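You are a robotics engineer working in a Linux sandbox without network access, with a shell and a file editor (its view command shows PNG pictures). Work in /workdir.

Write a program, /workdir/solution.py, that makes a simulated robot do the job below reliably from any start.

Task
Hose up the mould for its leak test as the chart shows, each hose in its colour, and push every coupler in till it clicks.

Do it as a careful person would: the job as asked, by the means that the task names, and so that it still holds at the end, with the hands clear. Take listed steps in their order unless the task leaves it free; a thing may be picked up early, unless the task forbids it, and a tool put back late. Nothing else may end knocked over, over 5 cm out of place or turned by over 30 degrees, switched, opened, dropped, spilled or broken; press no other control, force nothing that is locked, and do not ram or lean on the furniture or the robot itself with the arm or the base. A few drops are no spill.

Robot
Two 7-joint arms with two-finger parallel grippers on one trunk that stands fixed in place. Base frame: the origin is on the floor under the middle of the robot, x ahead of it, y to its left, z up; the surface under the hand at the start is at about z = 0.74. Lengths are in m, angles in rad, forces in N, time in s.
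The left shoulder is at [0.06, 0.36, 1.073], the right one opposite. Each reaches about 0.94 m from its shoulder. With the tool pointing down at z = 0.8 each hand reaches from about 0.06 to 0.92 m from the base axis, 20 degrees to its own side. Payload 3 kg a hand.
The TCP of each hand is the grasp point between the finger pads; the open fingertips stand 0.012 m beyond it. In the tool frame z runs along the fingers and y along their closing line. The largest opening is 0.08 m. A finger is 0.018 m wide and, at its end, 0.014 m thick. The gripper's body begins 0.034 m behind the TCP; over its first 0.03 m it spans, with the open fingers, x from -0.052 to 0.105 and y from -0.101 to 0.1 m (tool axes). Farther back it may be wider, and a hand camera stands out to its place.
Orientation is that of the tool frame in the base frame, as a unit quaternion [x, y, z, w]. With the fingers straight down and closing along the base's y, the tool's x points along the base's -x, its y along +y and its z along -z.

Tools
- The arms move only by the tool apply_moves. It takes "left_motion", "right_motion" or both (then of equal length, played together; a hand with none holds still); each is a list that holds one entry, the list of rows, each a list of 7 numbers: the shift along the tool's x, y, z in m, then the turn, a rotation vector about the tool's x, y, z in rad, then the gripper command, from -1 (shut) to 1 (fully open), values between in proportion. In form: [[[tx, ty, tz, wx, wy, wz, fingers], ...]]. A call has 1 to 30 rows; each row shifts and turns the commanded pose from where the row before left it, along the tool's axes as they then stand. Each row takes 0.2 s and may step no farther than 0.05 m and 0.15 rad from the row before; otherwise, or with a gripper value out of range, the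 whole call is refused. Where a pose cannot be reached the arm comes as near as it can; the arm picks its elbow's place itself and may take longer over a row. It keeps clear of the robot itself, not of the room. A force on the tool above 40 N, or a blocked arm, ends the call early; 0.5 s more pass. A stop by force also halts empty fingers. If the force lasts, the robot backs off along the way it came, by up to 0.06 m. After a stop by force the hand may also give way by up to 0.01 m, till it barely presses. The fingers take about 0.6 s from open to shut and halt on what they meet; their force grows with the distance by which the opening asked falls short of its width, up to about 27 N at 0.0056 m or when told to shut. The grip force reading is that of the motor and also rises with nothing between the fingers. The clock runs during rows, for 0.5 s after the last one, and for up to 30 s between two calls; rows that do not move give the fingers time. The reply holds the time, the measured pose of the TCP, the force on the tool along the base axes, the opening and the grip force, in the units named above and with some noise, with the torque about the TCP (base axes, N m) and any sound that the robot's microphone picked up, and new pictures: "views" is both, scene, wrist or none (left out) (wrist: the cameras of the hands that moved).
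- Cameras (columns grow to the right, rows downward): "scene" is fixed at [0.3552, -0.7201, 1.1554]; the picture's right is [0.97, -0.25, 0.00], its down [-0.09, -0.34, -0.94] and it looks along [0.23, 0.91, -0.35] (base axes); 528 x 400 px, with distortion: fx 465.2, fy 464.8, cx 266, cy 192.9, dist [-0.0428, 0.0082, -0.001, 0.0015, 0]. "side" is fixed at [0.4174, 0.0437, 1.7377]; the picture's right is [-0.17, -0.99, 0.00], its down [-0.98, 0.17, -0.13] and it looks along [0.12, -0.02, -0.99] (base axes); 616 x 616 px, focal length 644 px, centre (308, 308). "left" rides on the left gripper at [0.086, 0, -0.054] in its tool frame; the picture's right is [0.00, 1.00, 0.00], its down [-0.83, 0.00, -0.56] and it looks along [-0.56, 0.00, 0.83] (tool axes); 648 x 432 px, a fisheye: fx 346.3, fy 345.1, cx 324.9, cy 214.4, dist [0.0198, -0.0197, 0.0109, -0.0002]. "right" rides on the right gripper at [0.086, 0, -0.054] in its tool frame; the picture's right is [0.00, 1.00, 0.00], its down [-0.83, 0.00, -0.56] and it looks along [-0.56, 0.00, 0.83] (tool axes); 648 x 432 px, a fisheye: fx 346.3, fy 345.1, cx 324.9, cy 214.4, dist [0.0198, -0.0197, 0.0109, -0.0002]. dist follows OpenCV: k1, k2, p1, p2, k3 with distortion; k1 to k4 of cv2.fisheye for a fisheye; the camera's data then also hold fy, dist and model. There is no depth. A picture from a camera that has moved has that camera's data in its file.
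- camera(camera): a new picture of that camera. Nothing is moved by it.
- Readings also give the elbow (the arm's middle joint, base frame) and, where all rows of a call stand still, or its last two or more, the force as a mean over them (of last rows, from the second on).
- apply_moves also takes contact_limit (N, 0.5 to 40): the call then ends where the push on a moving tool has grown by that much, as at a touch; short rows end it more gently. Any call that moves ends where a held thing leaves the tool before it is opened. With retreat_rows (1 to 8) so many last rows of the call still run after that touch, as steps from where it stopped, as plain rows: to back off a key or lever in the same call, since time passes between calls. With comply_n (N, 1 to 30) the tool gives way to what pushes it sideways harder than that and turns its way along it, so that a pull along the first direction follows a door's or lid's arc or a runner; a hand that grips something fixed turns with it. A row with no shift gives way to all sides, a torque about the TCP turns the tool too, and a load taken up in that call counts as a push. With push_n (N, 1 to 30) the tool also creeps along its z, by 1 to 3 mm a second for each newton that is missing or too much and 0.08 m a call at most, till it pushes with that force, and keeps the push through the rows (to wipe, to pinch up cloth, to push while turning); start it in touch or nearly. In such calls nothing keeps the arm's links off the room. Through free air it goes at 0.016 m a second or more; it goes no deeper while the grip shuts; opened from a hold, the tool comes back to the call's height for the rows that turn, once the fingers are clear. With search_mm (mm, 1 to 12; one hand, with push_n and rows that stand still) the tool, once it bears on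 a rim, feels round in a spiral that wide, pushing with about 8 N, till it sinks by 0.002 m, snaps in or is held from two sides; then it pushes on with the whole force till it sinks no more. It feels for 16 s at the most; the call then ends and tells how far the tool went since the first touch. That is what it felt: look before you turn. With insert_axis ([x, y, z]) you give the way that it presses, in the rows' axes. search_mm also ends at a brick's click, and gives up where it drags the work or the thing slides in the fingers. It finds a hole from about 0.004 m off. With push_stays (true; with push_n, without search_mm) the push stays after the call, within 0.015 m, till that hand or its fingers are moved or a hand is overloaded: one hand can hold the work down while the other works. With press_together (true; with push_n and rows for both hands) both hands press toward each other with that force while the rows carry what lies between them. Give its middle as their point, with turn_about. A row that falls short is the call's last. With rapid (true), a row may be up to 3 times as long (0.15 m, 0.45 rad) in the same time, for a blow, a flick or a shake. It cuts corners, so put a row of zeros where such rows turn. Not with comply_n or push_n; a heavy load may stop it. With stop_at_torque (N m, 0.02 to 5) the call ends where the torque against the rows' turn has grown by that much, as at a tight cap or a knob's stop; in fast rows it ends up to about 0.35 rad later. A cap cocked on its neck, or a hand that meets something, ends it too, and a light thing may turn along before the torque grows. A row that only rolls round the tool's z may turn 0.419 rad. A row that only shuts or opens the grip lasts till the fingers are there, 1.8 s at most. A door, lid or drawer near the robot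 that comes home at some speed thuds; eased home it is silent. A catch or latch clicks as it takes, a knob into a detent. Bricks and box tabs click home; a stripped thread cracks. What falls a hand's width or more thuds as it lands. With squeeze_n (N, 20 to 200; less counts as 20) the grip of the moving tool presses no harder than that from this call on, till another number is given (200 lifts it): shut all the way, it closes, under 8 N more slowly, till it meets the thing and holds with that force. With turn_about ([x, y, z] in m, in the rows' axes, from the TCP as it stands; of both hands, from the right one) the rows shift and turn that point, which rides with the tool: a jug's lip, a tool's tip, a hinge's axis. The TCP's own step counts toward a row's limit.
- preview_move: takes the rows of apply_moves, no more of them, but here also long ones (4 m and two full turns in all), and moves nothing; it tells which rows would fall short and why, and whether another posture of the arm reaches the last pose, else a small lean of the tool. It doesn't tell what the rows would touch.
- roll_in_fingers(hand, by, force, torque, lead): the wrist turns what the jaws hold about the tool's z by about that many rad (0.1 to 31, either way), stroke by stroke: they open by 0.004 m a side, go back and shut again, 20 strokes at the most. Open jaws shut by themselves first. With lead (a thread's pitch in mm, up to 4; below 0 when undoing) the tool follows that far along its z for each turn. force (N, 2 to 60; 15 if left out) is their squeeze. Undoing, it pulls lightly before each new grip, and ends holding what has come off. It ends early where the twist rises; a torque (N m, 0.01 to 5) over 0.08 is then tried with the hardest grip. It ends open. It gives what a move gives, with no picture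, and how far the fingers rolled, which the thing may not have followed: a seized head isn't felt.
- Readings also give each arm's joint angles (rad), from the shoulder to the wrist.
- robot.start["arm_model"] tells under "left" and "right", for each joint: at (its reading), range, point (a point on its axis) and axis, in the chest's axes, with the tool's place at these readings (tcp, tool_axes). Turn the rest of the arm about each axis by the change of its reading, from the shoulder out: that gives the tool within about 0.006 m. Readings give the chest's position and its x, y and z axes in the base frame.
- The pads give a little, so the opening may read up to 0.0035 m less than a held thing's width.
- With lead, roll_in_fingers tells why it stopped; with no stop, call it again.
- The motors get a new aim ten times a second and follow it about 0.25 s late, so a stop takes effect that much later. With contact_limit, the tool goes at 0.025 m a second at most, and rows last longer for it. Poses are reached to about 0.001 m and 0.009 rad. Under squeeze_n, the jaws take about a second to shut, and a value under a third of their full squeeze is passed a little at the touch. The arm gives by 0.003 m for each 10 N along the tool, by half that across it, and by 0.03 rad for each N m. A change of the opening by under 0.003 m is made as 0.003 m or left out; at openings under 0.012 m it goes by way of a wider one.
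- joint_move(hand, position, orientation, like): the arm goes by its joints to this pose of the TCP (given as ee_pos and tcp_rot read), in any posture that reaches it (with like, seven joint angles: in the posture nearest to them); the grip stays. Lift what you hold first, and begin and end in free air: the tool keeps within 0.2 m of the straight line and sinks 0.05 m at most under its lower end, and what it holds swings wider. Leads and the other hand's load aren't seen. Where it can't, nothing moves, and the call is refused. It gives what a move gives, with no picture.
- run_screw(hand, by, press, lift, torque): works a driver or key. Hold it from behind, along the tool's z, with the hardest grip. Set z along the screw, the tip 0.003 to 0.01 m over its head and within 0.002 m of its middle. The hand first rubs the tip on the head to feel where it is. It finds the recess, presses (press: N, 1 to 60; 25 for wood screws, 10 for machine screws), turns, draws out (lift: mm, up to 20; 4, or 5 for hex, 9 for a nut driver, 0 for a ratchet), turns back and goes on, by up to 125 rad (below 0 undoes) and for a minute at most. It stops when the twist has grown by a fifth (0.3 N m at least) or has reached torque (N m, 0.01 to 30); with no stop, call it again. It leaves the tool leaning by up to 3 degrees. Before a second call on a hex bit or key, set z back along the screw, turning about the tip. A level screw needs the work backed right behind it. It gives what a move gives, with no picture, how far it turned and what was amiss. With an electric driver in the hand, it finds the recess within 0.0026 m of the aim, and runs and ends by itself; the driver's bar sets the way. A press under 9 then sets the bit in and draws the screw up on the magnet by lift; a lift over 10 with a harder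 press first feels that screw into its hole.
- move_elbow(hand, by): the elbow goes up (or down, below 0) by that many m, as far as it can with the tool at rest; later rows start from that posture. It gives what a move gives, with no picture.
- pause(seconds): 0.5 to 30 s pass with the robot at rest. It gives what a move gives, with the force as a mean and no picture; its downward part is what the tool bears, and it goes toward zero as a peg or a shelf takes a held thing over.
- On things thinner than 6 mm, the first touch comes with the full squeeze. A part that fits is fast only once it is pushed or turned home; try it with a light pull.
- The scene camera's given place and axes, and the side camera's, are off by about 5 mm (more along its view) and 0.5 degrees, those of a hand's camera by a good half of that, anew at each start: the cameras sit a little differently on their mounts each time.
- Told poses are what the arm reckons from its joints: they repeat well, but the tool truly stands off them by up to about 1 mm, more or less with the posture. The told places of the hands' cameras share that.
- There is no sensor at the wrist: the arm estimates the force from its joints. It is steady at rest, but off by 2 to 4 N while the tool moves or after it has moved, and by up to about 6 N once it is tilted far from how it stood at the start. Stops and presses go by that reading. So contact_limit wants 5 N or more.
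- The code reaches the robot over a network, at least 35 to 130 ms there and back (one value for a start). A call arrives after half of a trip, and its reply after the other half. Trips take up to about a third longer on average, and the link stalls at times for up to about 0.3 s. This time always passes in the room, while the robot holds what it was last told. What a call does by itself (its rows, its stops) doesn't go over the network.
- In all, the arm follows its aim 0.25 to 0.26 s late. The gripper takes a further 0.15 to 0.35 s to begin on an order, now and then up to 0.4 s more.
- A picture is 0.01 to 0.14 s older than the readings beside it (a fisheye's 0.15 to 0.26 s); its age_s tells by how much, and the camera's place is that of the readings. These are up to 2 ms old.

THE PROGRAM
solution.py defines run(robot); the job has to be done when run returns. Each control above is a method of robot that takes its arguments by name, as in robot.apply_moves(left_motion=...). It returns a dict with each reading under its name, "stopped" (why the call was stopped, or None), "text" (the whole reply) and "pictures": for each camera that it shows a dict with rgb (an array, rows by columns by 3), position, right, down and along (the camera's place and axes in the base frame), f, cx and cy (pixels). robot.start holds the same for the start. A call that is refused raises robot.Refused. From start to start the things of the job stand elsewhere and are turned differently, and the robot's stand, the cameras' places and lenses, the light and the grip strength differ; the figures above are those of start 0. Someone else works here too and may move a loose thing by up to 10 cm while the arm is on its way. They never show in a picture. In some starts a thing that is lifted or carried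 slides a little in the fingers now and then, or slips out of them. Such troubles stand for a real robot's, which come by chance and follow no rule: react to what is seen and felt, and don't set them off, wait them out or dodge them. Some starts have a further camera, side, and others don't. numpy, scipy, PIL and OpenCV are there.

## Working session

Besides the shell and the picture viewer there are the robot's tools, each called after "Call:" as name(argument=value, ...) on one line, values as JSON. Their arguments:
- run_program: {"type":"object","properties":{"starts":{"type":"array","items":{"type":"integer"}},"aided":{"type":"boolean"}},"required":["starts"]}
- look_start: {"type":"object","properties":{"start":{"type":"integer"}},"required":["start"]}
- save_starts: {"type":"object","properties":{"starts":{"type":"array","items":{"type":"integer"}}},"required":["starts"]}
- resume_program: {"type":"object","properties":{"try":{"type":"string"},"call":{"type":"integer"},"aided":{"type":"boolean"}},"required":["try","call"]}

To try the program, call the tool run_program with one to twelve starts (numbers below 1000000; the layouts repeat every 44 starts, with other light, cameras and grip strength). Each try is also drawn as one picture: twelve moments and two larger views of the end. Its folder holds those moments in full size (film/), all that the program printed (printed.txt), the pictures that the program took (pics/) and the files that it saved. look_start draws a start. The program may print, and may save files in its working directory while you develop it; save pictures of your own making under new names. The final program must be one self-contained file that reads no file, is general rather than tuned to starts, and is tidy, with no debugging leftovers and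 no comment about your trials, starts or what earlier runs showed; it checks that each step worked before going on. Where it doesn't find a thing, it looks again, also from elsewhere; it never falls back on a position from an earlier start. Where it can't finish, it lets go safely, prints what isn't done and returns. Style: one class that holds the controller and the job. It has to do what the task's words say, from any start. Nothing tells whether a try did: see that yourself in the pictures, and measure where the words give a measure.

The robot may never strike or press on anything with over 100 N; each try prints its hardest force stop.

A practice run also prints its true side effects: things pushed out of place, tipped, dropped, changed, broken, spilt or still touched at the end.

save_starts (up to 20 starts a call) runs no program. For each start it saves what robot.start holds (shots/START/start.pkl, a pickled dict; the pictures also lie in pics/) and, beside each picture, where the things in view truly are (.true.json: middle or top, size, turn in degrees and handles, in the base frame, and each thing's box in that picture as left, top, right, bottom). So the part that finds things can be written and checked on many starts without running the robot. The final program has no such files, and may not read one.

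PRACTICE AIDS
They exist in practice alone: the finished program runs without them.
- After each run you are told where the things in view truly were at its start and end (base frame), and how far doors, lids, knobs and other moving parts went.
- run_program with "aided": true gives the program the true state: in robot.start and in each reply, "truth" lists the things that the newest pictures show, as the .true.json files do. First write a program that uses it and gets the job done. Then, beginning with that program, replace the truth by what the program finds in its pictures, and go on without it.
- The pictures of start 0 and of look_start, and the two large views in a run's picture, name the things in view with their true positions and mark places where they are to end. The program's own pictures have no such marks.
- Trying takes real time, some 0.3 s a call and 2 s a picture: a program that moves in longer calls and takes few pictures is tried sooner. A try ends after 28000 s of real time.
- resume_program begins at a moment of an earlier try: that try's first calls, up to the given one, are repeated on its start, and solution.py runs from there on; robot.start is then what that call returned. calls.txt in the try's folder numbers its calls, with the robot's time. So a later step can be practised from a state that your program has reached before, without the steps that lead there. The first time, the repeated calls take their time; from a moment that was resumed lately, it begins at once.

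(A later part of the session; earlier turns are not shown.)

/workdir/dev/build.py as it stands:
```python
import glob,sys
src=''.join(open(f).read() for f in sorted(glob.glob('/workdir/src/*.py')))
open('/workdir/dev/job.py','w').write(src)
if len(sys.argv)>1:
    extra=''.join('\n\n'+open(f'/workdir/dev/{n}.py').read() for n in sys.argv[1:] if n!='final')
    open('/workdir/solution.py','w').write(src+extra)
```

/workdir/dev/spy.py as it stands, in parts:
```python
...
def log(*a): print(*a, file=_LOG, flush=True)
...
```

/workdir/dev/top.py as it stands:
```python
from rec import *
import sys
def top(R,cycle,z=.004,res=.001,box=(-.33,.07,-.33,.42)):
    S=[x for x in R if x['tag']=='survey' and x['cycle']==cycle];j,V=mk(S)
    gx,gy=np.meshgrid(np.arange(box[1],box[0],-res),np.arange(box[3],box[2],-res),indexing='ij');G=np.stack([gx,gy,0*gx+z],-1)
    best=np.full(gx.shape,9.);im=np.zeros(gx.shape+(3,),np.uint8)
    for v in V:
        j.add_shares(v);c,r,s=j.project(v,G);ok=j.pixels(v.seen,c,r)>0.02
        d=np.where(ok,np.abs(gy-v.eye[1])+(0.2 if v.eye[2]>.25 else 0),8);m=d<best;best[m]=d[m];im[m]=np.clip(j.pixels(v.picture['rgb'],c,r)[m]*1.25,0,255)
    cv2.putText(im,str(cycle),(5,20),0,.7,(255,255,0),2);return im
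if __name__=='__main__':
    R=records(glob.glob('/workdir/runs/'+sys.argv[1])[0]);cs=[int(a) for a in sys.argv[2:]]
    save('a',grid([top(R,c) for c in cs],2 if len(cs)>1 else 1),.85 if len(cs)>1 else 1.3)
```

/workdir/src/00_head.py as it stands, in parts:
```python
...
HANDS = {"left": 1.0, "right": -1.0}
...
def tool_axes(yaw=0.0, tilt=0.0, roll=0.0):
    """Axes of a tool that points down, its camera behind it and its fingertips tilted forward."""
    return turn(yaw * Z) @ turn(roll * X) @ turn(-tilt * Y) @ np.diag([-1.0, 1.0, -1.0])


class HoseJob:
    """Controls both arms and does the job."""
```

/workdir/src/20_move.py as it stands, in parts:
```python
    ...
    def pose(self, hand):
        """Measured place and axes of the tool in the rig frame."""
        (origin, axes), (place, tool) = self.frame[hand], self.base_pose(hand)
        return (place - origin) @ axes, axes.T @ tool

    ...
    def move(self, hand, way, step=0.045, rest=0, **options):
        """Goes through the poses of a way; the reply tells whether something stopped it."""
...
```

Call:
run_program(starts=[23,8,10,15,18,19,27,42])

```text
start 23: the program ran to its end; ended at 1029 s after 416 calls; force stops 0; side effects: none; picture: runs/020_start23/film.png
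truly, at the start (base frame, m): blue hose middle [0.541, 0.112, 0.744]; blue coupler middle [0.649, 0.142, 0.748], turned -85.0 degrees; blue coupler middle [0.652, 0.1, 0.748], turned -85.0 degrees; blue hose middle [0.565, 0.233, 0.744]; blue coupler middle [0.677, 0.229, 0.748], turned -107.0 degrees; blue coupler middle [0.665, 0.189, 0.748], turned -107.0 degrees; red hose middle [0.478, 0.339, 0.744]; red coupler middle [0.584, 0.305, 0.748], turned -119.0 degrees; red coupler middle [0.564, 0.268, 0.748], turned -119.0 degrees; red hose middle [0.551, -0.01, 0.753]; red coupler middle [0.651, 0.018, 0.75], turned 115.0 degrees; red coupler middle [0.659, -0.02, 0.749], turned 77.0 degrees; black hose middle [0.634, -0.02, 0.756]; black coupler middle [0.656, -0.116, 0.75], turned -179.0 degrees; black coupler middle [0.634, -0.117, 0.748], turned -168.0 degrees; locating ring middle [0.525, 0.48, 0.745], turned -90.0 degrees
truly, at the end (base frame, m): blue hose middle [0.62, 0.035, 0.773]; blue coupler middle [0.728, 0.09, 0.782], turned -89.0 degrees; blue coupler middle [0.728, -0.015, 0.782], turned -90.0 degrees; blue hose middle [0.624, 0.235, 0.766]; blue coupler middle [0.728, 0.31, 0.782], turned -89.0 degrees; blue coupler middle [0.728, 0.17, 0.782], turned -91.0 degrees; red hose middle [0.621, 0.185, 0.769]; red coupler middle [0.728, 0.24, 0.782], turned -90.0 degrees; red coupler middle [0.728, 0.13, 0.782], turned -90.0 degrees; red hose middle [0.628, -0.043, 0.774]; red coupler middle [0.728, -0.135, 0.782], turned 89.0 degrees; red coupler middle [0.728, 0.049, 0.782], turned 91.0 degrees; black hose middle [0.631, -0.074, 0.769]; black coupler middle [0.728, -0.055, 0.782], turned -90.0 degrees; black coupler middle [0.728, -0.095,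 0.782], turned -90.0 degrees; guide bush middle [0.67, 0.48, 0.753], turned -90.0 degrees

start 8: the program ran to its end; ended at 761 s after 302 calls; force stops 0; side effects: none; picture: runs/020_start8/film.png
truly, at the start (base frame, m): blue hose middle [0.584, 0.038, 0.75]; blue coupler middle [0.693, 0.063, 0.748], turned -88.0 degrees; blue coupler middle [0.693, 0.032, 0.749], turned -81.0 degrees; blue hose middle [0.616, 0.178, 0.744]; blue coupler middle [0.726, 0.195, 0.748], turned -92.0 degrees; blue coupler middle [0.725, 0.153, 0.748], turned -92.0 degrees; red hose middle [0.518, 0.242, 0.744]; red coupler middle [0.627, 0.263, 0.748], turned -90.0 degrees; red coupler middle [0.627, 0.221, 0.748], turned -90.0 degrees; red hose middle [0.615, 0.005, 0.748]; red coupler middle [0.707, -0.052, 0.748], turned 64.0 degrees; red coupler middle [0.684, -0.074, 0.75], turned 33.0 degrees; black hose middle [0.585, -0.153, 0.744]; black coupler middle [0.684, -0.166, 0.748], turned -110.0 degrees; black coupler middle [0.67, -0.205, 0.748], turned -109.0 degrees; locating ring middle [0.575, 0.43, 0.745], turned -90.0 degrees
truly, at the end (base frame, m): blue hose middle [0.67, -0.014, 0.774]; blue coupler middle [0.778, 0.04, 0.782], turned -90.0 degrees; blue coupler middle [0.778, -0.065, 0.782], turned -90.0 degrees; blue hose middle [0.674, 0.191, 0.768]; blue coupler middle [0.778, 0.26, 0.782], turned -89.0 degrees; blue coupler middle [0.778, 0.12, 0.782], turned -90.0 degrees; red hose middle [0.671, 0.135, 0.77]; red coupler middle [0.778, 0.19, 0.782], turned -90.0 degrees; red coupler middle [0.778, 0.08, 0.782], turned -90.0 degrees; red hose middle [0.678, -0.092, 0.776]; red coupler middle [0.778, -0.184, 0.782], turned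 89.0 degrees; red coupler middle [0.778, 0.0, 0.782], turned 92.0 degrees; black hose middle [0.681, -0.124, 0.77]; black coupler middle [0.778, -0.105, 0.782], turned -90.0 degrees; black coupler middle [0.778, -0.145, 0.782], turned -90.0 degrees; guide bush middle [0.72, 0.43, 0.753], turned -90.0 degrees

start 10: the program ran to its end; ended at 929 s after 380 calls; force stops 0; side effects: none; picture: runs/020_start10/film.png
truly, at the start (base frame, m): blue hose middle [0.535, 0.016, 0.747]; blue coupler middle [0.637, 0.065, 0.748], turned -75.0 degrees; blue coupler middle [0.645, 0.021, 0.749], turned -76.0 degrees; blue hose middle [0.556, 0.144, 0.744]; blue coupler middle [0.666, 0.166, 0.748], turned -89.0 degrees; blue coupler middle [0.666, 0.124, 0.748], turned -89.0 degrees; red hose middle [0.578, 0.267, 0.744]; red coupler middle [0.689, 0.275, 0.748], turned -97.0 degrees; red coupler middle [0.684, 0.233, 0.748], turned -97.0 degrees; red hose middle [0.549, 0.017, 0.748]; red coupler middle [0.654, -0.024, 0.748], turned -122.0 degrees; red coupler middle [0.626, -0.062, 0.748], turned -124.0 degrees; black hose middle [0.591, -0.198, 0.744]; black coupler middle [0.689, -0.182, 0.748], turned -93.0 degrees; black coupler middle [0.687, -0.224, 0.748], turned -93.0 degrees; locating ring middle [0.525, 0.43, 0.745], turned -90.0 degrees
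truly, at the end (base frame, m): blue hose middle [0.621, -0.013, 0.771]; blue coupler middle [0.728, 0.04, 0.782], turned -90.0 degrees; blue coupler middle [0.728, -0.065, 0.782], turned -90.0 degrees; blue hose middle [0.624, 0.19, 0.767]; blue coupler middle [0.728, 0.26, 0.782], turned -89.0 degrees; blue coupler middle [0.728, 0.12, 0.782], turned -90.0 degrees; red hose middle [0.621, 0.135, 0.77]; red coupler middle [0.728, 0.19, 0.782], turned -90.0 degrees; red coupler middle [0.728, 0.08, 0.782], turned -90.0 degrees; red hose middle [0.629, -0.093, 0.77]; red coupler middle [0.728, 0.0, 0.782], turned -89.0 degrees; red coupler middle [0.728, -0.184, 0.782], turned -91.0 degrees; black hose middle [0.632, -0.123, 0.767]; black coupler middle [0.728, -0.105, 0.782], turned -90.0 degrees; black coupler middle [0.728, -0.145, 0.782], turned -90.0 degrees; guide bush middle [0.67, 0.43, 0.753], turned -90.0 degrees

start 15: the program ran to its end; ended at 904 s after 371 calls; force stops 0; side effects: none; picture: runs/020_start15/film.png
truly, at the start (base frame, m): blue hose middle [0.576, -0.005, 0.744]; blue coupler middle [0.687, 0.003, 0.748], turned -97.0 degrees; blue coupler middle [0.682, -0.039, 0.748], turned -97.0 degrees; blue hose middle [0.566, 0.05, 0.749]; blue coupler middle [0.672, 0.067, 0.748], turned 105.0 degrees; blue coupler middle [0.671, 0.037, 0.749], turned 76.0 degrees; red hose middle [0.613, 0.163, 0.744]; red coupler middle [0.714, 0.213, 0.748], turned -73.0 degrees; red coupler middle [0.72, 0.176, 0.748], turned -71.0 degrees; red hose middle [0.619, -0.098, 0.744]; red coupler middle [0.73, -0.097, 0.748], turned -100.0 degrees; red coupler middle [0.722, -0.138, 0.748], turned -100.0 degrees; black hose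 middle [0.621, -0.234, 0.744]; black coupler middle [0.719, -0.214, 0.748], turned -90.0 degrees; black coupler middle [0.719, -0.256, 0.748], turned -90.0 degrees; locating ring middle [0.575, 0.38, 0.745], turned -90.0 degrees
truly, at the end (base frame, m): blue hose middle [0.671, -0.063, 0.77]; blue coupler middle [0.778, -0.01, 0.782], turned -90.0 degrees; blue coupler middle [0.778, -0.115, 0.781], turned -90.0 degrees; blue hose middle [0.674, 0.14, 0.772]; blue coupler middle [0.778, 0.071, 0.782], turned 90.0 degrees; blue coupler middle [0.778, 0.21, 0.782], turned 91.0 degrees; red hose middle [0.671, 0.085, 0.771]; red coupler middle [0.778, 0.14, 0.782], turned -90.0 degrees; red coupler middle [0.778, 0.03, 0.782], turned -90.0 degrees; red hose middle [0.679, -0.142, 0.771]; red coupler middle [0.778, -0.05, 0.782], turned -89.0 degrees; red coupler middle [0.778, -0.234, 0.782], turned -91.0 degrees; black hose middle [0.682, -0.174, 0.768]; black coupler middle [0.778, -0.155, 0.782], turned -90.0 degrees; black coupler middle [0.778, -0.195, 0.782], turned -90.0 degrees; guide bush middle [0.72, 0.44, 0.753], turned -90.0 degrees

start 18: the program ran to its end; ended at 872 s after 357 calls; force stops 0; side effects: none; picture: runs/020_start18/film.png
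truly, at the start (base frame, m): blue hose middle [0.586, -0.012, 0.744]; blue coupler middle [0.695, 0.008, 0.748], turned -90.0 degrees; blue coupler middle [0.695, -0.034, 0.748], turned -90.0 degrees; blue hose middle [0.516, 0.104, 0.749]; blue coupler middle [0.623, 0.087, 0.748], turned 87.0 degrees; blue coupler middle [0.611, 0.055, 0.749], turned 56.0 degrees; red hose middle [0.525, 0.22, 0.744]; red coupler middle [0.636, 0.232, 0.748], turned -94.0 degrees; red coupler middle [0.632, 0.193, 0.748], turned -93.0 degrees; red hose middle [0.573, -0.095, 0.744]; red coupler middle [0.682, -0.117, 0.748], turned -112.0 degrees; red coupler middle [0.666, -0.156, 0.748], turned -112.0 degrees; black hose middle [0.581, -0.21, 0.744]; black coupler middle [0.68, -0.201, 0.748], turned -97.0 degrees; black coupler middle [0.676, -0.243, 0.748], turned -96.0 degrees; locating ring middle [0.525, 0.38, 0.745], turned -90.0 degrees
truly, at the end (base frame, m): blue hose middle [0.621, -0.063, 0.771]; blue coupler middle [0.728, -0.01, 0.782], turned -90.0 degrees; blue coupler middle [0.728, -0.115, 0.782], turned -90.0 degrees; blue hose middle [0.624, 0.14, 0.773]; blue coupler middle [0.728, 0.07, 0.782], turned 90.0 degrees; blue coupler middle [0.728, 0.21, 0.782], turned 91.0 degrees; red hose middle [0.621, 0.086, 0.771]; red coupler middle [0.728, 0.14, 0.782], turned -90.0 degrees; red coupler middle [0.728, 0.03, 0.782], turned -90.0 degrees; red hose middle [0.629, -0.143, 0.77]; red coupler middle [0.728, -0.05, 0.782], turned -89.0 degrees; red coupler middle [0.728, -0.234, 0.782], turned -91.0 degrees; black hose middle [0.632, -0.174, 0.767]; black coupler middle [0.728, -0.155, 0.782], turned -90.0 degrees; black coupler middle [0.728, -0.195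, 0.782], turned -90.0 degrees; guide bush middle [0.67, 0.44, 0.753], turned -90.0 degrees

start 19: the program ran to its end; ended at 892 s after 347 calls; force stops 0; side effects: none; picture: runs/020_start19/film.png
truly, at the start (base frame, m): blue hose middle [0.451, 0.066, 0.744]; blue coupler middle [0.562, 0.076, 0.748], turned -96.0 degrees; blue coupler middle [0.558, 0.034, 0.748], turned -96.0 degrees; blue hose middle [0.454, 0.177, 0.747]; blue coupler middle [0.56, 0.147, 0.748], turned -115.0 degrees; blue coupler middle [0.55, 0.124, 0.748], turned -109.0 degrees; red hose middle [0.411, 0.21, 0.747]; red coupler middle [0.504, 0.267, 0.748], turned -69.0 degrees; red coupler middle [0.516, 0.244, 0.748], turned -63.0 degrees; red hose middle [0.475, -0.075, 0.744]; red coupler middle [0.571, -0.018, 0.748], turned -70.0 degrees; red coupler middle [0.585, -0.057, 0.748], turned -70.0 degrees; black hose middle [0.49, -0.187, 0.744]; black coupler middle [0.583, -0.151, 0.748], turned -81.0 degrees; black coupler middle [0.589, -0.193, 0.748], turned -81.0 degrees; guide bush middle [0.57, 0.43, 0.753], turned -90.0 degrees
truly, at the end (base frame, m): blue hose middle [0.521, -0.014, 0.771]; blue coupler middle [0.628, 0.04, 0.782], turned -90.0 degrees; blue coupler middle [0.628, -0.065, 0.782], turned -90.0 degrees; blue hose middle [0.523, 0.19, 0.775]; blue coupler middle [0.628, 0.12, 0.782], turned 90.0 degrees; blue coupler middle [0.628, 0.26, 0.782], turned 91.0 degrees; red hose middle [0.521, 0.135, 0.778]; red coupler middle [0.628, 0.08, 0.782], turned 90.0 degrees; red coupler middle [0.628, 0.19, 0.782], turned 90.0 degrees; red hose middle [0.529, -0.093, 0.771]; red coupler middle [0.628, 0.0, 0.782], turned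 -89.0 degrees; red coupler middle [0.628, -0.184, 0.782], turned -91.0 degrees; black hose middle [0.532, -0.124, 0.768]; black coupler middle [0.628, -0.105, 0.782], turned -90.0 degrees; black coupler middle [0.628, -0.145, 0.782], turned -90.0 degrees; knurled nut middle [0.638, 0.425, 0.748], turned 90.0 degrees

start 27: the program ran to its end; ended at 740 s after 307 calls; force stops 0; side effects: none; picture: runs/020_start27/film.png
truly, at the start (base frame, m): blue hose middle [0.552, -0.131, 0.744]; blue coupler middle [0.661, -0.108, 0.748], turned -89.0 degrees; blue coupler middle [0.661, -0.15, 0.748], turned -89.0 degrees; blue hose middle [0.556, 0.071, 0.744]; blue coupler middle [0.662, 0.039, 0.748], turned -118.0 degrees; blue coupler middle [0.643, 0.001, 0.748], turned -118.0 degrees; red hose middle [0.645, 0.179, 0.744]; red coupler middle [0.752, 0.209, 0.748], turned -85.0 degrees; red coupler middle [0.755, 0.167, 0.748], turned -85.0 degrees; red hose middle [0.566, -0.205, 0.744]; red coupler middle [0.677, -0.215, 0.748], turned -106.0 degrees; red coupler middle [0.665, -0.255, 0.748], turned -106.0 degrees; black hose middle [0.53, -0.369, 0.744]; black coupler middle [0.608, -0.307, 0.748], turned -64.0 degrees; black coupler middle [0.627, -0.345, 0.748], turned -64.0 degrees; guide bush middle [0.67, 0.28, 0.753], turned -90.0 degrees
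truly, at the end (base frame, m): blue hose middle [0.621, -0.163, 0.77]; blue coupler middle [0.728, -0.11, 0.782], turned -90.0 degrees; blue coupler middle [0.728, -0.215, 0.782], turned -90.0 degrees; blue hose middle [0.624, 0.04, 0.766]; blue coupler middle [0.728, 0.11, 0.782], turned -89.0 degrees; blue coupler middle [0.728, -0.03, 0.782], turned -90.0 degrees; red hose middle [0.621, -0.015, 0.77]; red coupler middle [0.728, 0.04, 0.782], turned -90.0 degrees; red coupler middle [0.728, -0.07, 0.782], turned -90.0 degrees; red hose middle [0.629, -0.243, 0.77]; red coupler middle [0.728, -0.15, 0.782], turned -89.0 degrees; red coupler middle [0.728, -0.334, 0.782], turned -91.0 degrees; black hose middle [0.632, -0.274, 0.767]; black coupler middle [0.728, -0.255, 0.782], turned -90.0 degrees; black coupler middle [0.728, -0.295, 0.782], turned -89.0 degrees; sprue bush middle [0.598, 0.445, 0.759], turned -90.0 degrees

start 42: the program ran to its end; ended at 1083 s after 442 calls; force stops 0; side effects: none; picture: runs/020_start42/film.png
truly, at the start (base frame, m): blue hose middle [0.575, -0.158, 0.744]; blue coupler middle [0.666, -0.093, 0.748], turned -65.0 degrees; blue coupler middle [0.684, -0.131, 0.748], turned -65.0 degrees; blue hose middle [0.51, -0.028, 0.744]; blue coupler middle [0.607, 0.027, 0.748], turned -71.0 degrees; blue coupler middle [0.621, -0.012, 0.748], turned -71.0 degrees; red hose middle [0.548, 0.094, 0.744]; red coupler middle [0.656, 0.123, 0.748], turned -86.0 degrees; red coupler middle [0.659, 0.081, 0.748], turned -86.0 degrees; red hose middle [0.563, -0.261, 0.744]; red coupler middle [0.667, -0.221, 0.748], turned -81.0 degrees; red coupler middle [0.676, -0.272, 0.748], turned -84.0 degrees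; black hose middle [0.503, -0.232, 0.75]; black coupler middle [0.562, -0.312, 0.749], turned -156.0 degrees; black coupler middle [0.527, -0.329, 0.749], turned -154.0 degrees; locating ring middle [0.525, 0.28, 0.745], turned -90.0 degrees
truly, at the end (base frame, m): blue hose middle [0.621, -0.163, 0.769]; blue coupler middle [0.728, -0.11, 0.782], turned -90.0 degrees; blue coupler middle [0.727, -0.215, 0.782], turned -90.0 degrees; blue hose middle [0.624, 0.04, 0.767]; blue coupler middle [0.728, 0.11, 0.782], turned -89.0 degrees; blue coupler middle [0.728, -0.03, 0.782], turned -90.0 degrees; red hose middle [0.621, -0.015, 0.769]; red coupler middle [0.728, 0.04, 0.782], turned -90.0 degrees; red coupler middle [0.728, -0.07, 0.782], turned -90.0 degrees; red hose middle [0.629, -0.242, 0.767]; red coupler middle [0.728, -0.15, 0.782], turned -89.0 degrees; red coupler middle [0.728, -0.334, 0.782], turned -91.0 degrees; black hose middle [0.631, -0.275, 0.781]; black coupler middle [0.728, -0.295, 0.782], turned 90.0 degrees; black coupler middle [0.728, -0.255, 0.782], turned 90.0 degrees; sprue bush middle [0.598, 0.445, 0.759], turned -90.0 degrees
```

```bash
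cd /workdir/dev; python3 sum.py '020_*'; cp ../solution.py ../tmp/sol_020.py; mkdir -p ../tmp/src_020; cp ../src/* ../tmp/src_020/
```

```text
8:  l1r l2bh l3rh D''j E'' F'''' OUT2' C' IN2''' A''' IN1' OUT1'' B''  => t=761 cycles 14 []
10:  l1r l2b l3r D'j E' F''. OUT2'. C''. IN2'. A''j. IN1''j. OUT1''. B''j.  => t=929 cycles 22 []
15:  l1r l2bh l3b l4r D*stop*!s D'' E'' F'' OUT2' C'' IN2'' A*stop*!s A*stop*!s A''j IN1'' OUT1'' B''  => t=904 cycles 18 []
18:  l1r l2bh l3b l4r D'' E'' F*stop*!s F''j OUT2'j C'' IN2' l12bh A''j IN1' OUT1''' B'  => t=872 cycles 17 []
19: jj l1rhj l2bhj l3r l4rhj l5rhj D' E'j F'j OUT2'j C' IN2'' A''j IN1''j OUT1''j B''  => t=892 cycles 16 []
23:  l1r l2rh d3kh l4kj D?!t D*stop*!s D?!t D'' E'. l11rh. F' d14rh OUT2''' C'' IN2'j A'' IN1' OUT1'' B''  => t=1029 cycles 22 []
27: j l1b l2r D''j E'' F'j OUT2'j C'' IN2'' A'''''''' IN1' l11rhj OUT1' B''  => t=740 cycles 14 []
42:  l1rj l2b l3b l4r l5khj l6kh l7khj l8kh l9khj d10kh D' E' F''j OUT2''j C'' IN2''j A'' IN1' OUT1'' B''  => t=1083 cycles 21 []
```

View /workdir/runs/020_start42/film.png

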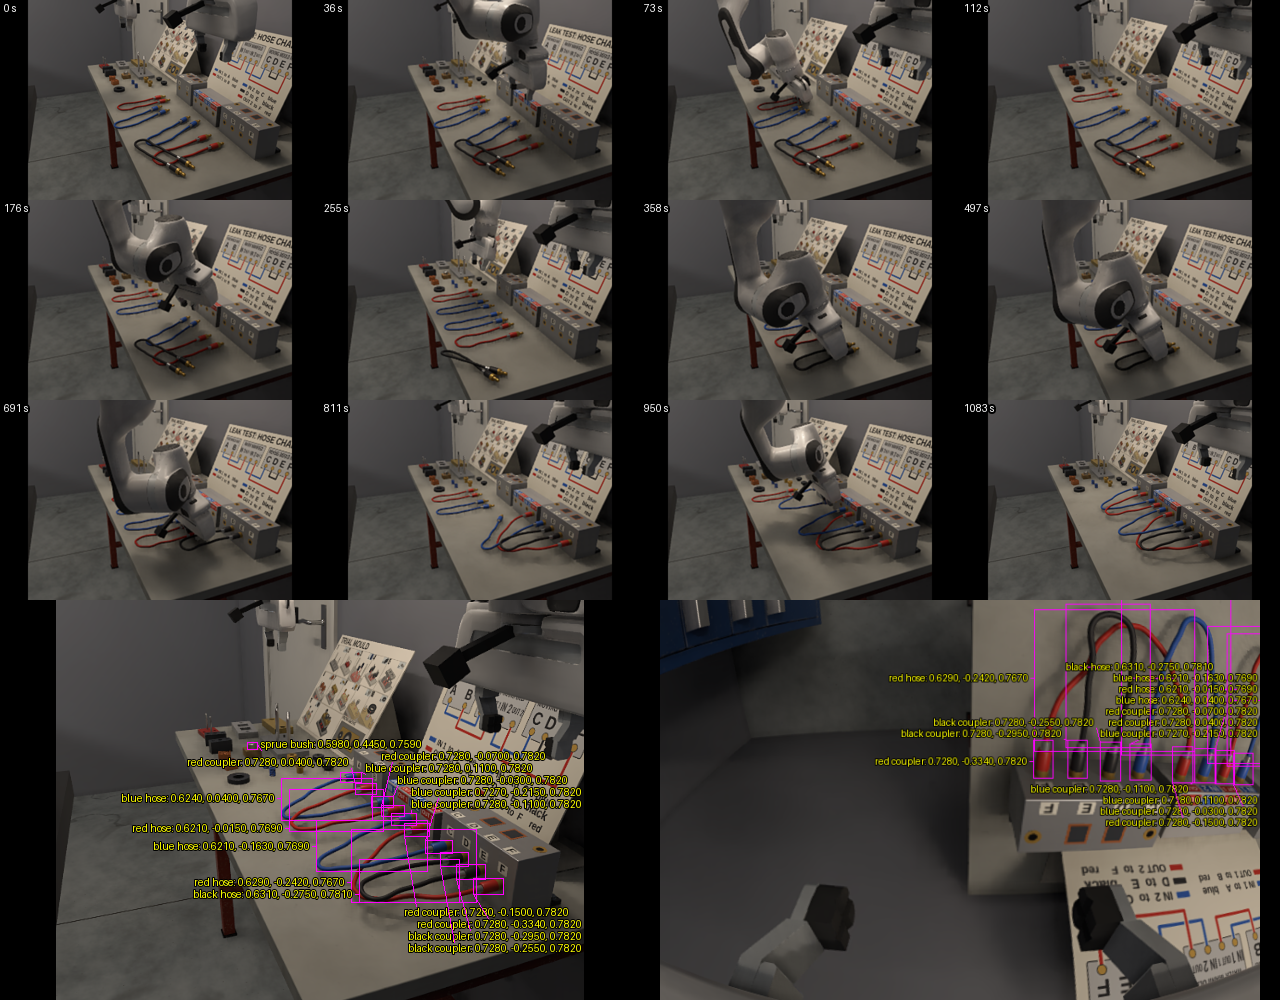

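```bash
cd /workdir/dev && grep -E "SURVEY (6|7|8|9|10|11|21|22) " ../runs/020_start10/log.txt | cut -c1-260; echo; grep -E "SURVEY|there|ACT" ../runs/020_start23/log.txt | sed -n '9,42p' | cut -c1-230; python3 top.py '020_start42' 5 6 7 8 9 10
```

```text
SURVEY 6 call 130 t=320 10 E=D[-12 -12 s0.44 0.51 m0.13] | red(-90,-94,8 y-1 p-1 s0.90)~red(-90,-30,8 y9 p-1 s0.89)m0.65 | blu(-89,6,8 y1 p-1 s0.82)~blu(-93,58,8 y5 p-0 s0.85)m0.57 | blu(-66,84,8 y5 p-0 s0.82)~blu(-72,116,8 y0 p-1 s0.81)m0.58 | red(-91,250,8 y
SURVEY 7 call 151 t=371 9 red@F(-11,-235,42 y0 p0 s0.74)~red(-91,-99,8 y54 p0 s0.87)m0.55 | bla@D(-10,-155,42 y0 p0 s0.50)~NONE | blu(-89,6,8 y1 p-0 s0.82)~blu(-93,58,8 y5 p0 s0.85)m0.56 | blu(-66,84,8 y5 p-1 s0.82)~blu(-72,116,8 y0 p-0 s0.81)m0.59 | red(-90,2
SURVEY 8 call 161 t=397 10 red@F(-11,-235,42 y0 p0 s0.60)~red(-91,-99,8 y54 p0 s0.87)m0.54 | E=D[-11 -10 s0.50 0.50 m0.05] | blu(-89,6,8 y2 p-0 s0.84)~blu(-93,58,8 y5 p-0 s0.83)m0.56 | blu(-66,84,8 y5 p-1 s0.76)~blu(-72,117,8 y-0 p-0 s0.80)m0.58 | red(-90,250,
SURVEY 9 call 181 t=452 9 F=OUT 2[-11 -11 s0.74 0.68 m0.56] | bla@D(-12,-155,42 y0 p0 s0.51)~NONE | blu(-89,6,8 y2 p-0 s0.81)~blu(-94,58,8 y5 p0 s0.84)m0.57 | blu(-66,84,8 y5 p-0 s0.82)~blu(-72,116,8 y0 p-0 s0.81)m0.56 | red(-90,250,8 y-1 p-1 s0.89)~red(-89,31
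SURVEY 10 call 191 t=478 10 F=OUT 2[-11 -10 s0.61 0.66 m0.52] | bla@E(-11,-195,42 y0 p0 s0.49)~NONE | bla@D(-10,-155,42 y0 p0 s0.51)~NONE | blu(-89,6,8 y2 p0 s0.83)~blu(-94,58,8 y5 p0 s0.82)m0.55 | blu(-66,84,8 y5 p-0 s0.77)~blu(-72,117,8 y0 p-0 s0.80)m0.58 | 
SURVEY 11 call 212 t=529 9 F=OUT 2[-12 -11 s0.73 0.69 m0.53] | bla@D(-10,-155,42 y0 p0 s0.51)~NONE | blu@C(-10,-115,42 y0 p0 s0.70)~blu(-102,30,8 y58 p0 s0.83)m0.52 | blu(-67,92,8 y8 p-0 s0.81)~blu(-72,116,8 y1 p-0 s0.81)m0.57 | red(-90,250,8 y-1 p-0 s0.88)~re
SURVEY 21 call 370 t=906 9 F=OUT 2[-11 -11 s0.70 0.70 m0.52] | bla@D(-11,-155,42 y0 p0 s0.49)~NONE | C=IN 2[-10 -10 s0.70 0.61 m0.45] | OUT 1=B[-10 -11 s0.71 0.70 m0.56] | IN 1=A[-10 -10 s0.69 0.70 m0.47]
SURVEY 22 call 380 t=929 10 F=OUT 2[-11 -11 s0.59 0.65 m0.51] | bla@E(-11,-195,42 y0 p0 s0.51)~NONE | bla@D(-10,-155,42 y0 p0 s0.47)~NONE | C=IN 2[-10 -9 s0.65 0.65 m0.44] | OUT 1=B[-10 -10 s0.74 0.72 m0.54] | IN 1=A[-10 -10 s0.61 0.69 m0.47]

ACT 4 lay_out cost 1.83 r bla(-127,-162,8 y-126 p-1 s0.81) b9 at[-124.9 -154.5   16.5] yaw-102 tilt13 open38 slant-0 -0.225
  there True [ 0.1 -0.2  0. ] 0.65
SURVEY 5 call 108 t=264 10 bla(-87,-223,8 y2 p-0 s0.76)~bla(-94,-162,8 y11 p0 s0.77)m0.29 | red(-120,-55,8 y4 p-1 s0.89)~red(-120,-32,9 y-4 p0 s0.90)m0.64 | blu(-88,2,8 y3 p-1 s0.81)~blu(-90,43,8 y5 p-0 s0.82)m0.57 | blu(-74,90,8 
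ACT 5 plug cost 0.00 r bla(-94,-162,8 y11 p0 s0.77) b9 at[-102.6 -164.1   16.5] yaw11 tilt20 open30 slant0 D
  there False [ 5.2 -1.1  0. ] 0.55
SURVEY 6 call 120 t=296 10 bla(-87,-223,8 y2 p-0 s0.78)~bla(-94,-162,8 y11 p0 s0.79)m0.32 | red(-119,-55,8 y4 p-1 s0.88)~red(-120,-32,9 y-3 p0 s0.88)m0.63 | blu(-87,1,8 y3 p-1 s0.80)~blu(-90,43,8 y5 p-0 s0.81)m0.54 | blu(-74,90,8 
ACT 6 plug cost 0.00 r bla(-94,-162,8 y11 p0 s0.79) b9 at[-102.6 -163.9   16.5] yaw11 tilt20 open30 slant0 D
  there True [ 0.9 -1.3  0. ] 0.55
SURVEY 7 call 137 t=337 10 bla(-104,-215,8 y2 p-0 s0.79)~bla(-108,-165,8 y5 p-0 s0.81)m0.33 | red(-120,-55,8 y4 p-1 s0.83)~red(-120,-32,8 y-3 p0 s0.87)m0.63 | blu(-87,2,8 y3 p0 s0.77)~blu(-91,43,8 y4 p0 s0.77)m0.53 | blu(-74,90,8 
ACT 7 plug cost 0.00 r bla(-108,-165,8 y5 p-0 s0.81) b9 at[-116.8 -165.3   16.5] yaw5 tilt20 open30 slant0 D
  there False [ 5.3 -1.4  0. ] 0.55
SURVEY 8 call 149 t=370 10 bla(-104,-215,8 y2 p-0 s0.80)~bla(-108,-164,8 y5 p0 s0.81)m0.33 | red(-119,-55,8 y4 p-1 s0.88)~red(-120,-32,9 y-3 p0 s0.90)m0.64 | blu(-87,1,8 y4 p-0 s0.80)~blu(-90,43,8 y5 p-0 s0.82)m0.56 | blu(-73,90,8
ACT 8 plug cost 0.00 r bla(-108,-164,8 y5 p0 s0.81) b9 at[-116.6 -165.2   16.5] yaw5 tilt20 open30 slant0 D
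  there True [ 0.6 -0.8  0. ] 0.55
SURVEY 9 call 170 t=421 10 bla(-28,-225,8 y-16 p0 s0.69)~bla@D(-13,-155,42 y0 p0 s0.61)m0.29 | red(-120,-55,8 y4 p-1 s0.88)~red(-120,-32,8 y-4 p0 s0.89)m0.62 | blu(-88,2,8 y3 p-1 s0.80)~blu(-91,43,8 y4 p0 s0.82)m0.56 | blu(-74,90,
ACT 9 plug cost 0.17 r bla(-28,-225,8 y-16 p0 s0.69) b12 at[ -39.4 -221.8   16.5] yaw-8 tilt20 open30 slant0 E
  there True [ 1.1 -0.   0. ] 0.47
SURVEY 10 call 190 t=471 11 E=D[-10 -11 s0.45 0.56 m0.25] | red(-120,-55,8 y4 p-1 s0.88)~red(-120,-32,9 y-3 p0 s0.90)m0.63 | red(-129,-41,27 y-0 p-2 s0.43)~NONE | blu(-88,1,8 y3 p-1 s0.80)~blu(-91,43,8 y5 p0 s0.83)m0.57 | blu(-74,
SURVEY 11 call 200 t=497 10 E=D[-11 -12 s0.50 0.51 m0.21] | red(-120,-55,8 y4 p-1 s0.87)~red(-120,-32,9 y-3 p0 s0.89)m0.63 | blu(-87,1,8 y3 p-1 s0.82)~blu(-90,43,8 y4 p-0 s0.83)m0.57 | blu(-74,90,8 y-18 p-1 s0.79)~blu(-61,130,8 y-
ACT 11 lay_out cost 0.23 l red(-120,-55,8 y4 p-1 s0.87) b68 at[-187.2  -60.8   16.4] yaw7 tilt20 open21 slant0 -0.095
SURVEY 12 call 220 t=551 9 bla@D(-13,-155,42 y0 p0 s0.52)~NONE | red(-90,-95,8 y-1 p-0 s0.87)~red(-92,-69,8 y-7 p0 s0.90)m0.61 | blu(-88,2,8 y3 p-0 s0.82)~blu(-91,43,8 y4 p-0 s0.83)m0.56 | blu(-74,90,8 y-18 p-1 s0.82)~blu(-61,130,
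SURVEY 13 call 230 t=576 10 E=D[-11 -12 s0.54 0.52 m0.22] | red(-90,-95,8 y-0 p-0 s0.86)~red(-91,-69,8 y-6 p0 s0.88)m0.61 | blu(-87,1,8 y4 p-0 s0.80)~blu(-91,43,8 y4 p-0 s0.81)m0.57 | blu(-74,90,8 y-17 p-0 s0.80)~blu(-61,130,8 y-1
ACT 13 plug cost 2.13 r red(-90,-95,8 y-0 p-0 s0.86) b9 at[ -98.7 -100.7   16.5] yaw-0 tilt20 open21 slant0 F
  there True [ 1.4 -1.  -0. ] 0.58
SURVEY 14 call 250 t=628 10 red@F(-11,-235,42 y0 p0 s0.67)~red(-60,-124,8 y40 p0 s0.86)m0.51 | E=D[-12 -13 s0.42 0.57 m0.19] | blu(-88,1,8 y3 p-0 s0.82)~blu(-90,43,8 y5 p0 s0.83)m0.56 | blu(-74,90,8 y-17 p-0 s0.83)~blu(-61,130,8 y
ACT 14 drag cost 0.52 r red(-60,-124,8 y40 p0 s0.86) b149 at[-181.9 -207.4   15.5] yaw36 tilt20 open30 slant0 [-11.5  52.3   0. ]
SURVEY 15 call 268 t=673 10 red@F(-11,-235,42 y0 p0 s0.67)~red(-116,-82,8 y65 p0 s0.85)m0.51 | E=D[-13 -11 s0.50 0.57 m0.19] | blu(-87,2,8 y3 p-0 s0.79)~blu(-90,43,8 y5 p-0 s0.82)m0.53 | blu(-74,90,8 y-17 p-0 s0.82)~blu(-61,130,8 
ACT 15 plug cost 0.10 l red(-116,-82,8 y65 p0 s0.85) b12 at[-121.   -93.3   16.5] yaw65 tilt20 open30 slant0 OUT 2
  there True [ 0.4 -0.3  0. ] 0.57
SURVEY 16 call 290 t=728 10 F=OUT 2[-11 -11 s0.64 0.67 m0.52] | E=D[-12 -11 s0.49 0.58 m0.17] | blu(-87,2,8 y4 p0 s0.80)~blu(-90,43,8 y5 p0 s0.82)m0.54 | blu(-74,90,8 y-17 p-1 s0.82)~blu(-61,130,8 y-17 p-1 s0.79)m0.55 | red(-85,26
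ACT 16 plug cost 0.00 l blu(-87,2,8 y4 p0 s0.80) b9 at[-96.3   1.   16.5] yaw4 tilt20 open30 slant0 C
  there True [ 1.2 -0.9  0. ] 0.55
SURVEY 17 call 311 t=778 10 F=OUT 2[-12 -12 s0.67 0.68 m0.49] | E=D[-13 -13 s0.52 0.56 m0.07] | blu@C(-11,-115,42 y0 p0 s0.62)~blu(-71,12,8 y43 p-0 s0.78)m0.51 | blu(-74,90,8 y-17 p-1 s0.83)~blu(-61,130,8 y-17 p-1 s0.79)m0.56 | re
ACT 17 plug cost 0.18 l blu(-71,12,8 y43 p-0 s0.78) b9 at[-77.5   5.7  16.5] yaw35 tilt20 open30 slant0 IN 2
```

View /workdir/tmp/a.png

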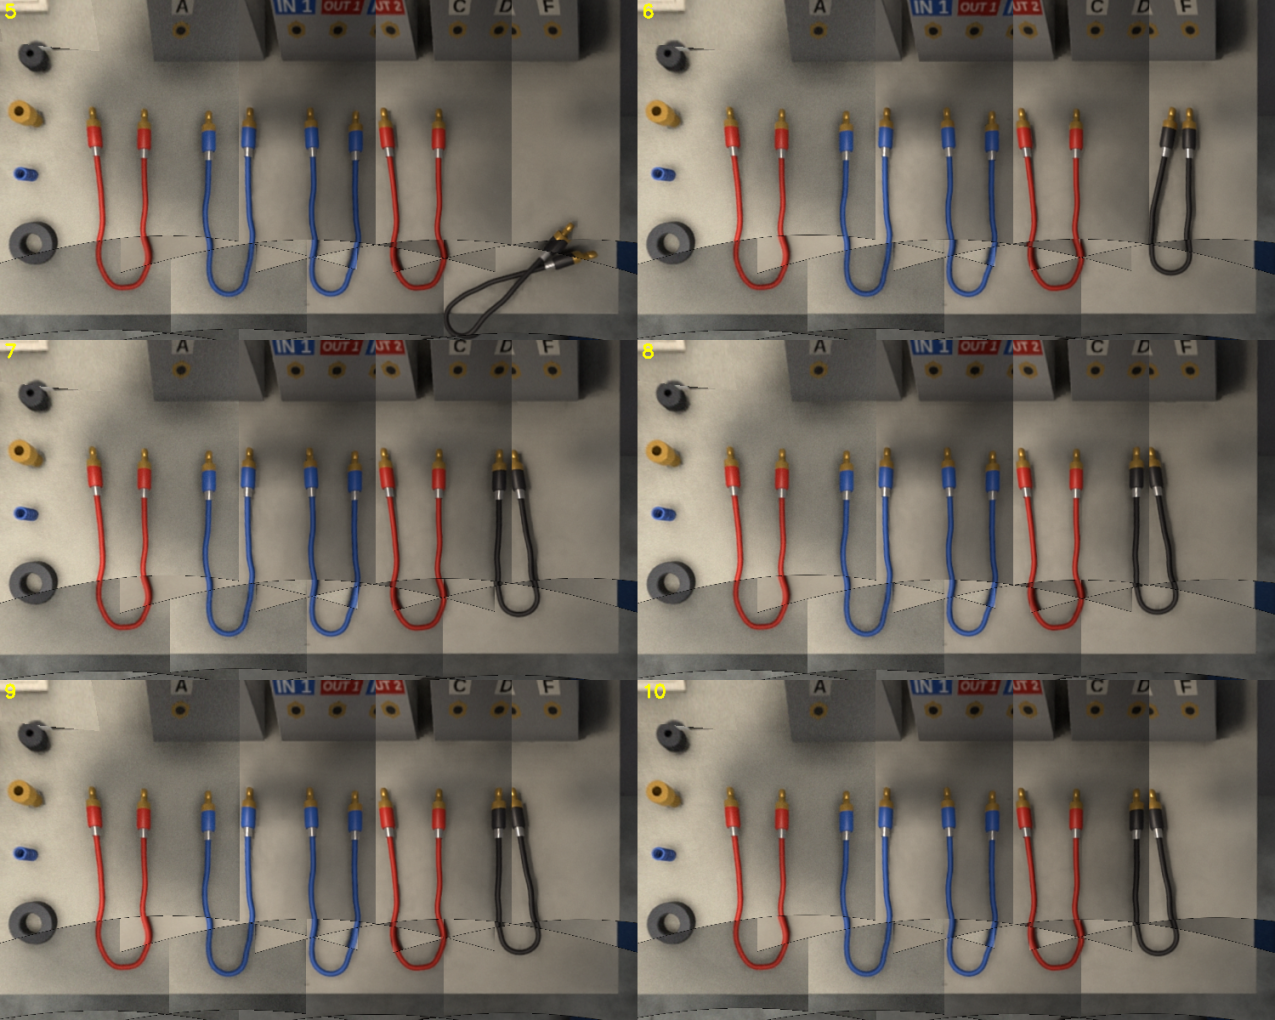

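```bash
cd /workdir/dev && cat > lay.py <<'E'
import re,glob,sys
for d in sorted(glob.glob('/workdir/runs/'+sys.argv[1])):
    L=[l for l in open(d+'/log.txt').read().split('\n') if l.startswith(('SURVEY','ACT'))]
    for i,l in enumerate(L):
        if l.startswith('ACT') and 'lay_out' in l and i+1<len(L):
            m=re.search(r' [lr] (\w+)\((-?\d+),(-?\d+),\d+ y(-?\d+).*? b(\d+) .* (-?[\d.]+)$',l.strip())
            if not m: continue
            c,x,y,yaw,b,g=m.groups();g=float(g)*1e3
            if int(b)<20 and len(sys.argv)<3: continue
            best=None
            for h in re.finditer(c+r'\((-?\d+),(-?\d+),(\d+) y(-?\d+)[^)]*\)~'+c+r'\((-?\d+),(-?\d+),(\d+) y(-?\d+)',L[i+1]):
                v=list(map(int,h.groups()));e=min(abs(v[1]-g),abs(v[5]-g))
                if best is None or e<best[0]: best=e,v
            print(d.split('runs/')[1],l.split()[1],c,'b',b,'goal %.0f'%g,best and best[1], best and best[1][5]-best[1][1])
E
python3 lay.py '020_*'; grep -E "SURVEY 7 |ACT 7 " ../runs/020_start42/log.txt | cut -c1-200; cat x3.py | head -30
```

```text
020_start15 2 blu b 131 goal 175 [-96, 132, 8, 1, -92, 163, 8, -5] 31
020_start18 2 blu b 122 goal 115 [-88, 121, 8, 3, -87, 142, 8, -4] 21
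020_start18 12 blu b 68 goal 175 [-86, 144, 8, 5, -87, 177, 9, 2] 33
020_start19 1 red b 41 goal 250 [-88, 253, 14, -4, -80, 295, 8, -6] 42
020_start19 2 blu b 68 goal 115 [-86, 110, 8, -6, -78, 144, 8, -9] 34
020_start19 4 red b 104 goal 310 [-90, 283, 8, 5, -90, 303, 8, -5] 20
020_start19 5 red b 68 goal 250 [-88, 249, 8, 1, -91, 276, 8, -6] 27
020_start23 2 red b 68 goal -35 [-87, -63, 8, 5, -87, -31, 8, 1] 32
020_start23 11 red b 68 goal -95 [-90, -95, 8, -1, -92, -69, 8, -7] 26
020_start27 11 red b 59 goal 250 [-86, 249, 8, -2, -82, 288, 8, -3] 39
020_start42 5 bla b 68 goal -225 [-89, -229, 8, 0, -88, -206, 8, -10] 23
020_start42 6 bla b 59 goal -165 [-90, -190, 8, 9, -91, -166, 9, 1] 24
020_start42 7 bla b 59 goal -165 [-87, -189, 8, 10, -88, -165, 9, 2] 24
020_start42 8 bla b 59 goal -165 [-88, -189, 8, 10, -89, -165, 9, 1] 24
020_start42 9 bla b 59 goal -165 [-89, -190, 8, 10, -90, -166, 8, 1] 24
020_start8 2 blu b 41 goal 5 [-88, 5, 9, -2, -80, 39, 9, -6] 34
020_start8 3 red b 77 goal -95 [-83, -97, 10, -1, -81, -62, 10, -3] 35
SURVEY 7 call 151 t=382 10 bla(-90,-190,8 y9 p0 s0.84)~bla(-91,-166,9 y1 p0 s0.83)m0.41 | red(-89,-96,8 y-1 p-0 s0.91)~red(-87,-36,8 y7 p-0 s0.90)m0.66 | blu(-90,4,8 y0 p0 s0.84)~blu(-87,55,8 y3 p0 s0
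ACT 7 lay_out cost 0.19 r bla(-91,-166,9 y1 p0 s0.83) b59 at[-151.9 -165.2   15.5] yaw-3 tilt20 open21 slant0 -0.165
def run(robot):
    job = HoseJob(robot); h = 'left'; q = Rotation.from_matrix(tool_axes()).as_quat().tolist()
    def show(n, r):
        job.reading.update(r); print(n, 't%.0f' % r['t'], np.round(r['left_joint angles'], 2).tolist(), np.round(r['left_ee_pos'], 3).tolist(), r['stopped'])
    def jm(p, like):
        try: show('jm', robot.joint_move(hand=h, position=p, orientation=q, like=like))
        except robot.Refused as e: print('refused', e)
    def wind(n):
        for _ in range(n):
            r = job.free_move(h, [(np.array(p), tool_axes()) for p in ([.66, .42, .28], [.45, .42, .28], [.45, .15, .28], [.66, .15, .28], [.66, .42, .28])])
        show('wind', r)
    wind(2); jm([.66, .42, 1.02], ELBOW_UP); jm([.66, .42, 1.06], ELBOW_UP); wind(3); show('elbow', robot.move_elbow(hand=h, by=.2))
    jm([.66, .42, 1.06], [2.1, -.9, -1.7, 2, -.8, 1.3, .8]); jm([.66, .42, 1.02], ELBOW_UP); jm([.64, .42, 1.06], [0, .2, 0, 2, 0, 1, 0])
```

```bash
cd /workdir/dev && head -40 x2.py; sed -n '148,175p' ../runs/020_start42/calls.txt | cut -c1-120; awk '/SURVEY 7 /,/SURVEY 8 /' ../runs/020_start42/log.txt | cut -c1-150
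```

```text
def run(robot):
    job = Spy(robot); job.tag = 'cal'
    job.frame = dict.fromkeys(HANDS, (np.array([.74, -.1, .74]), np.eye(3)))
    for h in HANDS: job.park(h)
    T = tool_axes(0, .35)
    print(np.round([j['range'] for j in robot.start['arm_model']['left']['joints']], 2).tolist() if 'joints' in robot.start['arm_model']['left'] else robot.start['arm_model']['left'])
    for p in ([-.1, .25, .1], [-.12, .25, .33], [-.02, .08, .33], [-.075, .08, .075], [-.052, .03, .075], [-.048, .03, .05]):
        r = job.free_move('left', [(np.array(p), T)], step=.018)
        print(job.pose('left')[0] * 1e3, r['left_joint angles'], r['left_elbow'], r['stopped'])
    print(list(r.keys())); print(r['text'][-420:])
148 376.1 s apply_moves
149 377.9 s apply_moves
150 379.6 s apply_moves
151 382.2 s apply_moves
152 389.7 s apply_moves
153 393.7 s apply_moves
154 394.9 s apply_moves
155 401.4 s apply_moves
156 404.8 s apply_moves
157 405.9 s apply_moves
158 408.8 s apply_moves
159 409.9 s apply_moves
160 411.3 s apply_moves
161 413.2 s apply_moves
162 414.9 s joint_move
163 417.0 s apply_moves
164 418.8 s apply_moves
165 420.6 s apply_moves
166 423.1 s apply_moves
167 424.9 s apply_moves
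168 426.7 s apply_moves
169 428.4 s apply_moves
170 430.2 s apply_moves
171 432.0 s apply_moves
172 434.5 s apply_moves
173 441.8 s apply_moves
174 445.9 s apply_moves
175 447.1 s apply_moves
SURVEY 7 call 151 t=382 10 bla(-90,-190,8 y9 p0 s0.84)~bla(-91,-166,9 y1 p0 s0.83)m0.41 | red(-89,-96,8 y-1 p-0 s0.91)~red(-87,-36,8 y7 p-0 s0.90)m0.6
  plan cost 2.56 r bla(-91,-166,9 y1 p0 s0.83) b12 at[-103.  -159.8   16.5] yaw1 tilt14 open21 slant0 
  plan cost 2.56 r bla(-91,-166,9 y1 p0 s0.83) b12 at[-103.  -159.8   16.5] yaw1 tilt14 open21 slant0 
  plan cost 0.19 r bla(-91,-166,9 y1 p0 s0.83) b59 at[-151.9 -165.2   15.5] yaw-3 tilt20 open21 slant0 
  plan cost 2.49 r bla(-90,-190,8 y9 p0 s0.84) b12 at[-101.2 -197.5   16.5] yaw9 tilt14 open21 slant0 
  plan cost 0.19 r bla(-90,-190,8 y9 p0 s0.84) b59 at[-148.5 -199.4   15.5] yaw9 tilt20 open21 slant0 
ACT 7 lay_out cost 0.19 r bla(-91,-166,9 y1 p0 s0.83) b59 at[-151.9 -165.2   15.5] yaw-3 tilt20 open21 slant0 -0.165
    152 t=390 take r [-177.1 -163.5   85.4] F [-1.3 -0.4 -0.7] w21.2   
    153 t=394 take r [-151.4 -165.3   15.2] F [-1.7  0.9  0.2] w21.2   
    154 t=395 take r [-151.5 -165.1   15.2] F [-1.1  1.2  0.7] w5.8   
    155 t=401 swing r [ -89.8 -226.1  222.2] F [-0.2 -0.1 -0.8] w5.8   
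    156 t=405 swing r [-124.1 -166.4   74.8] F [-1.2 -0.5 -1.5] w5.8   
    157 t=406 put_down r [-148.9 -164.5   75.3] F [-0.1  0.8 -1.4] w5.8   
    158 t=409 put_down r [-148.9 -164.7   17.4] F [-1.   0.6 -0.4] w5.8   
    159 t=410 let_go r [-148.6 -164.3   17.4] F [-0.8  0.9  0.3] w25.8   
    160 t=411 let_go r [-173.1 -163.9   83.3] F [ 0.2 -1.1 -2.2] w25.8   
JOINT right [0.43, 0.25, -0.56, 1.92, 0.16, 1.02, -0.22] -> [-0.05, 0.21, -0.05, 1.93, 0.01, 1.0, -0.1] None [ -79.1 -319.   279.1]
SURVEY 8 call 172 t=434 10 bla(-87,-189,8 y10 p0 s0.85)~bla(-88,-165,9 y2 p0 s0.84)m0.43 | red(-89,-96,8 y-1 p-0 s0.90)~red(-87,-36,8 y8 p0 s0.90)m0.6
```

```bash
cd /workdir/dev && cat > x4.py <<'E'
def run(robot):
    job = HoseJob(robot); h = 'right'; O = np.array([.74, -.1, .74])
    job.frame = dict.fromkeys(HANDS, (O, np.eye(3))); job.opening[h] = 0.0; T = tool_axes(0, .35); ims = []
    def go(name, *P, step=.018, pic=False):
        r = job.move(h, [(np.array(p), T) for p in P], step=step, views='scene')
        C = [t for t in r['truth'] if t['name'].startswith('black')]
        print(name, np.round(job.pose(h)[0] * 1e3), [(np.round((t['centre'] - O) * 1e3).astype(int).tolist(), round(t.get('yaw', 0)), round(t.get('tilt', 0))) for t in C])
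        if pic: ims.append(r['pictures']['scene']['rgb'][120:400, 130:450])
    y = -.165; s = .05
    for name, a, low in (('A', -.06, False), ('B', -.06, True), ('C', -.04, True)):
        go(name + ' up', [-.17, y, .30], [-.045, y + a, .30], pic=name == 'A')
        go(name + ' mid', [-.095 - s, y + a, .13], pic=name == 'A')
        go(name + ' carry', [-.075 - s, y + a, .075], pic=name == 'A')
        if low:
            go(name + ' low', [-.099 - s, y + a, .075], [-.099 - s, y + a, .022], pic=name == 'B')
            go(name + ' side', [-.099 - s, y, .022], [-.099 - s, y, .017], step=.008, pic=name == 'B')
        else:
            go(name + ' side', [-.075 - s, y, .075], pic=True)
            go(name + ' down', [-.099 - s, y, .075], [-.099 - s, y, .017], pic=True)
    ims.append(ims[0] * 0)
    cv2.imwrite('m.png', np.vstack([np.hstack(ims[:4]), np.hstack(ims[4:8])])[..., ::-1])
E
python3 build.py x4
```

```text
(no output)
```

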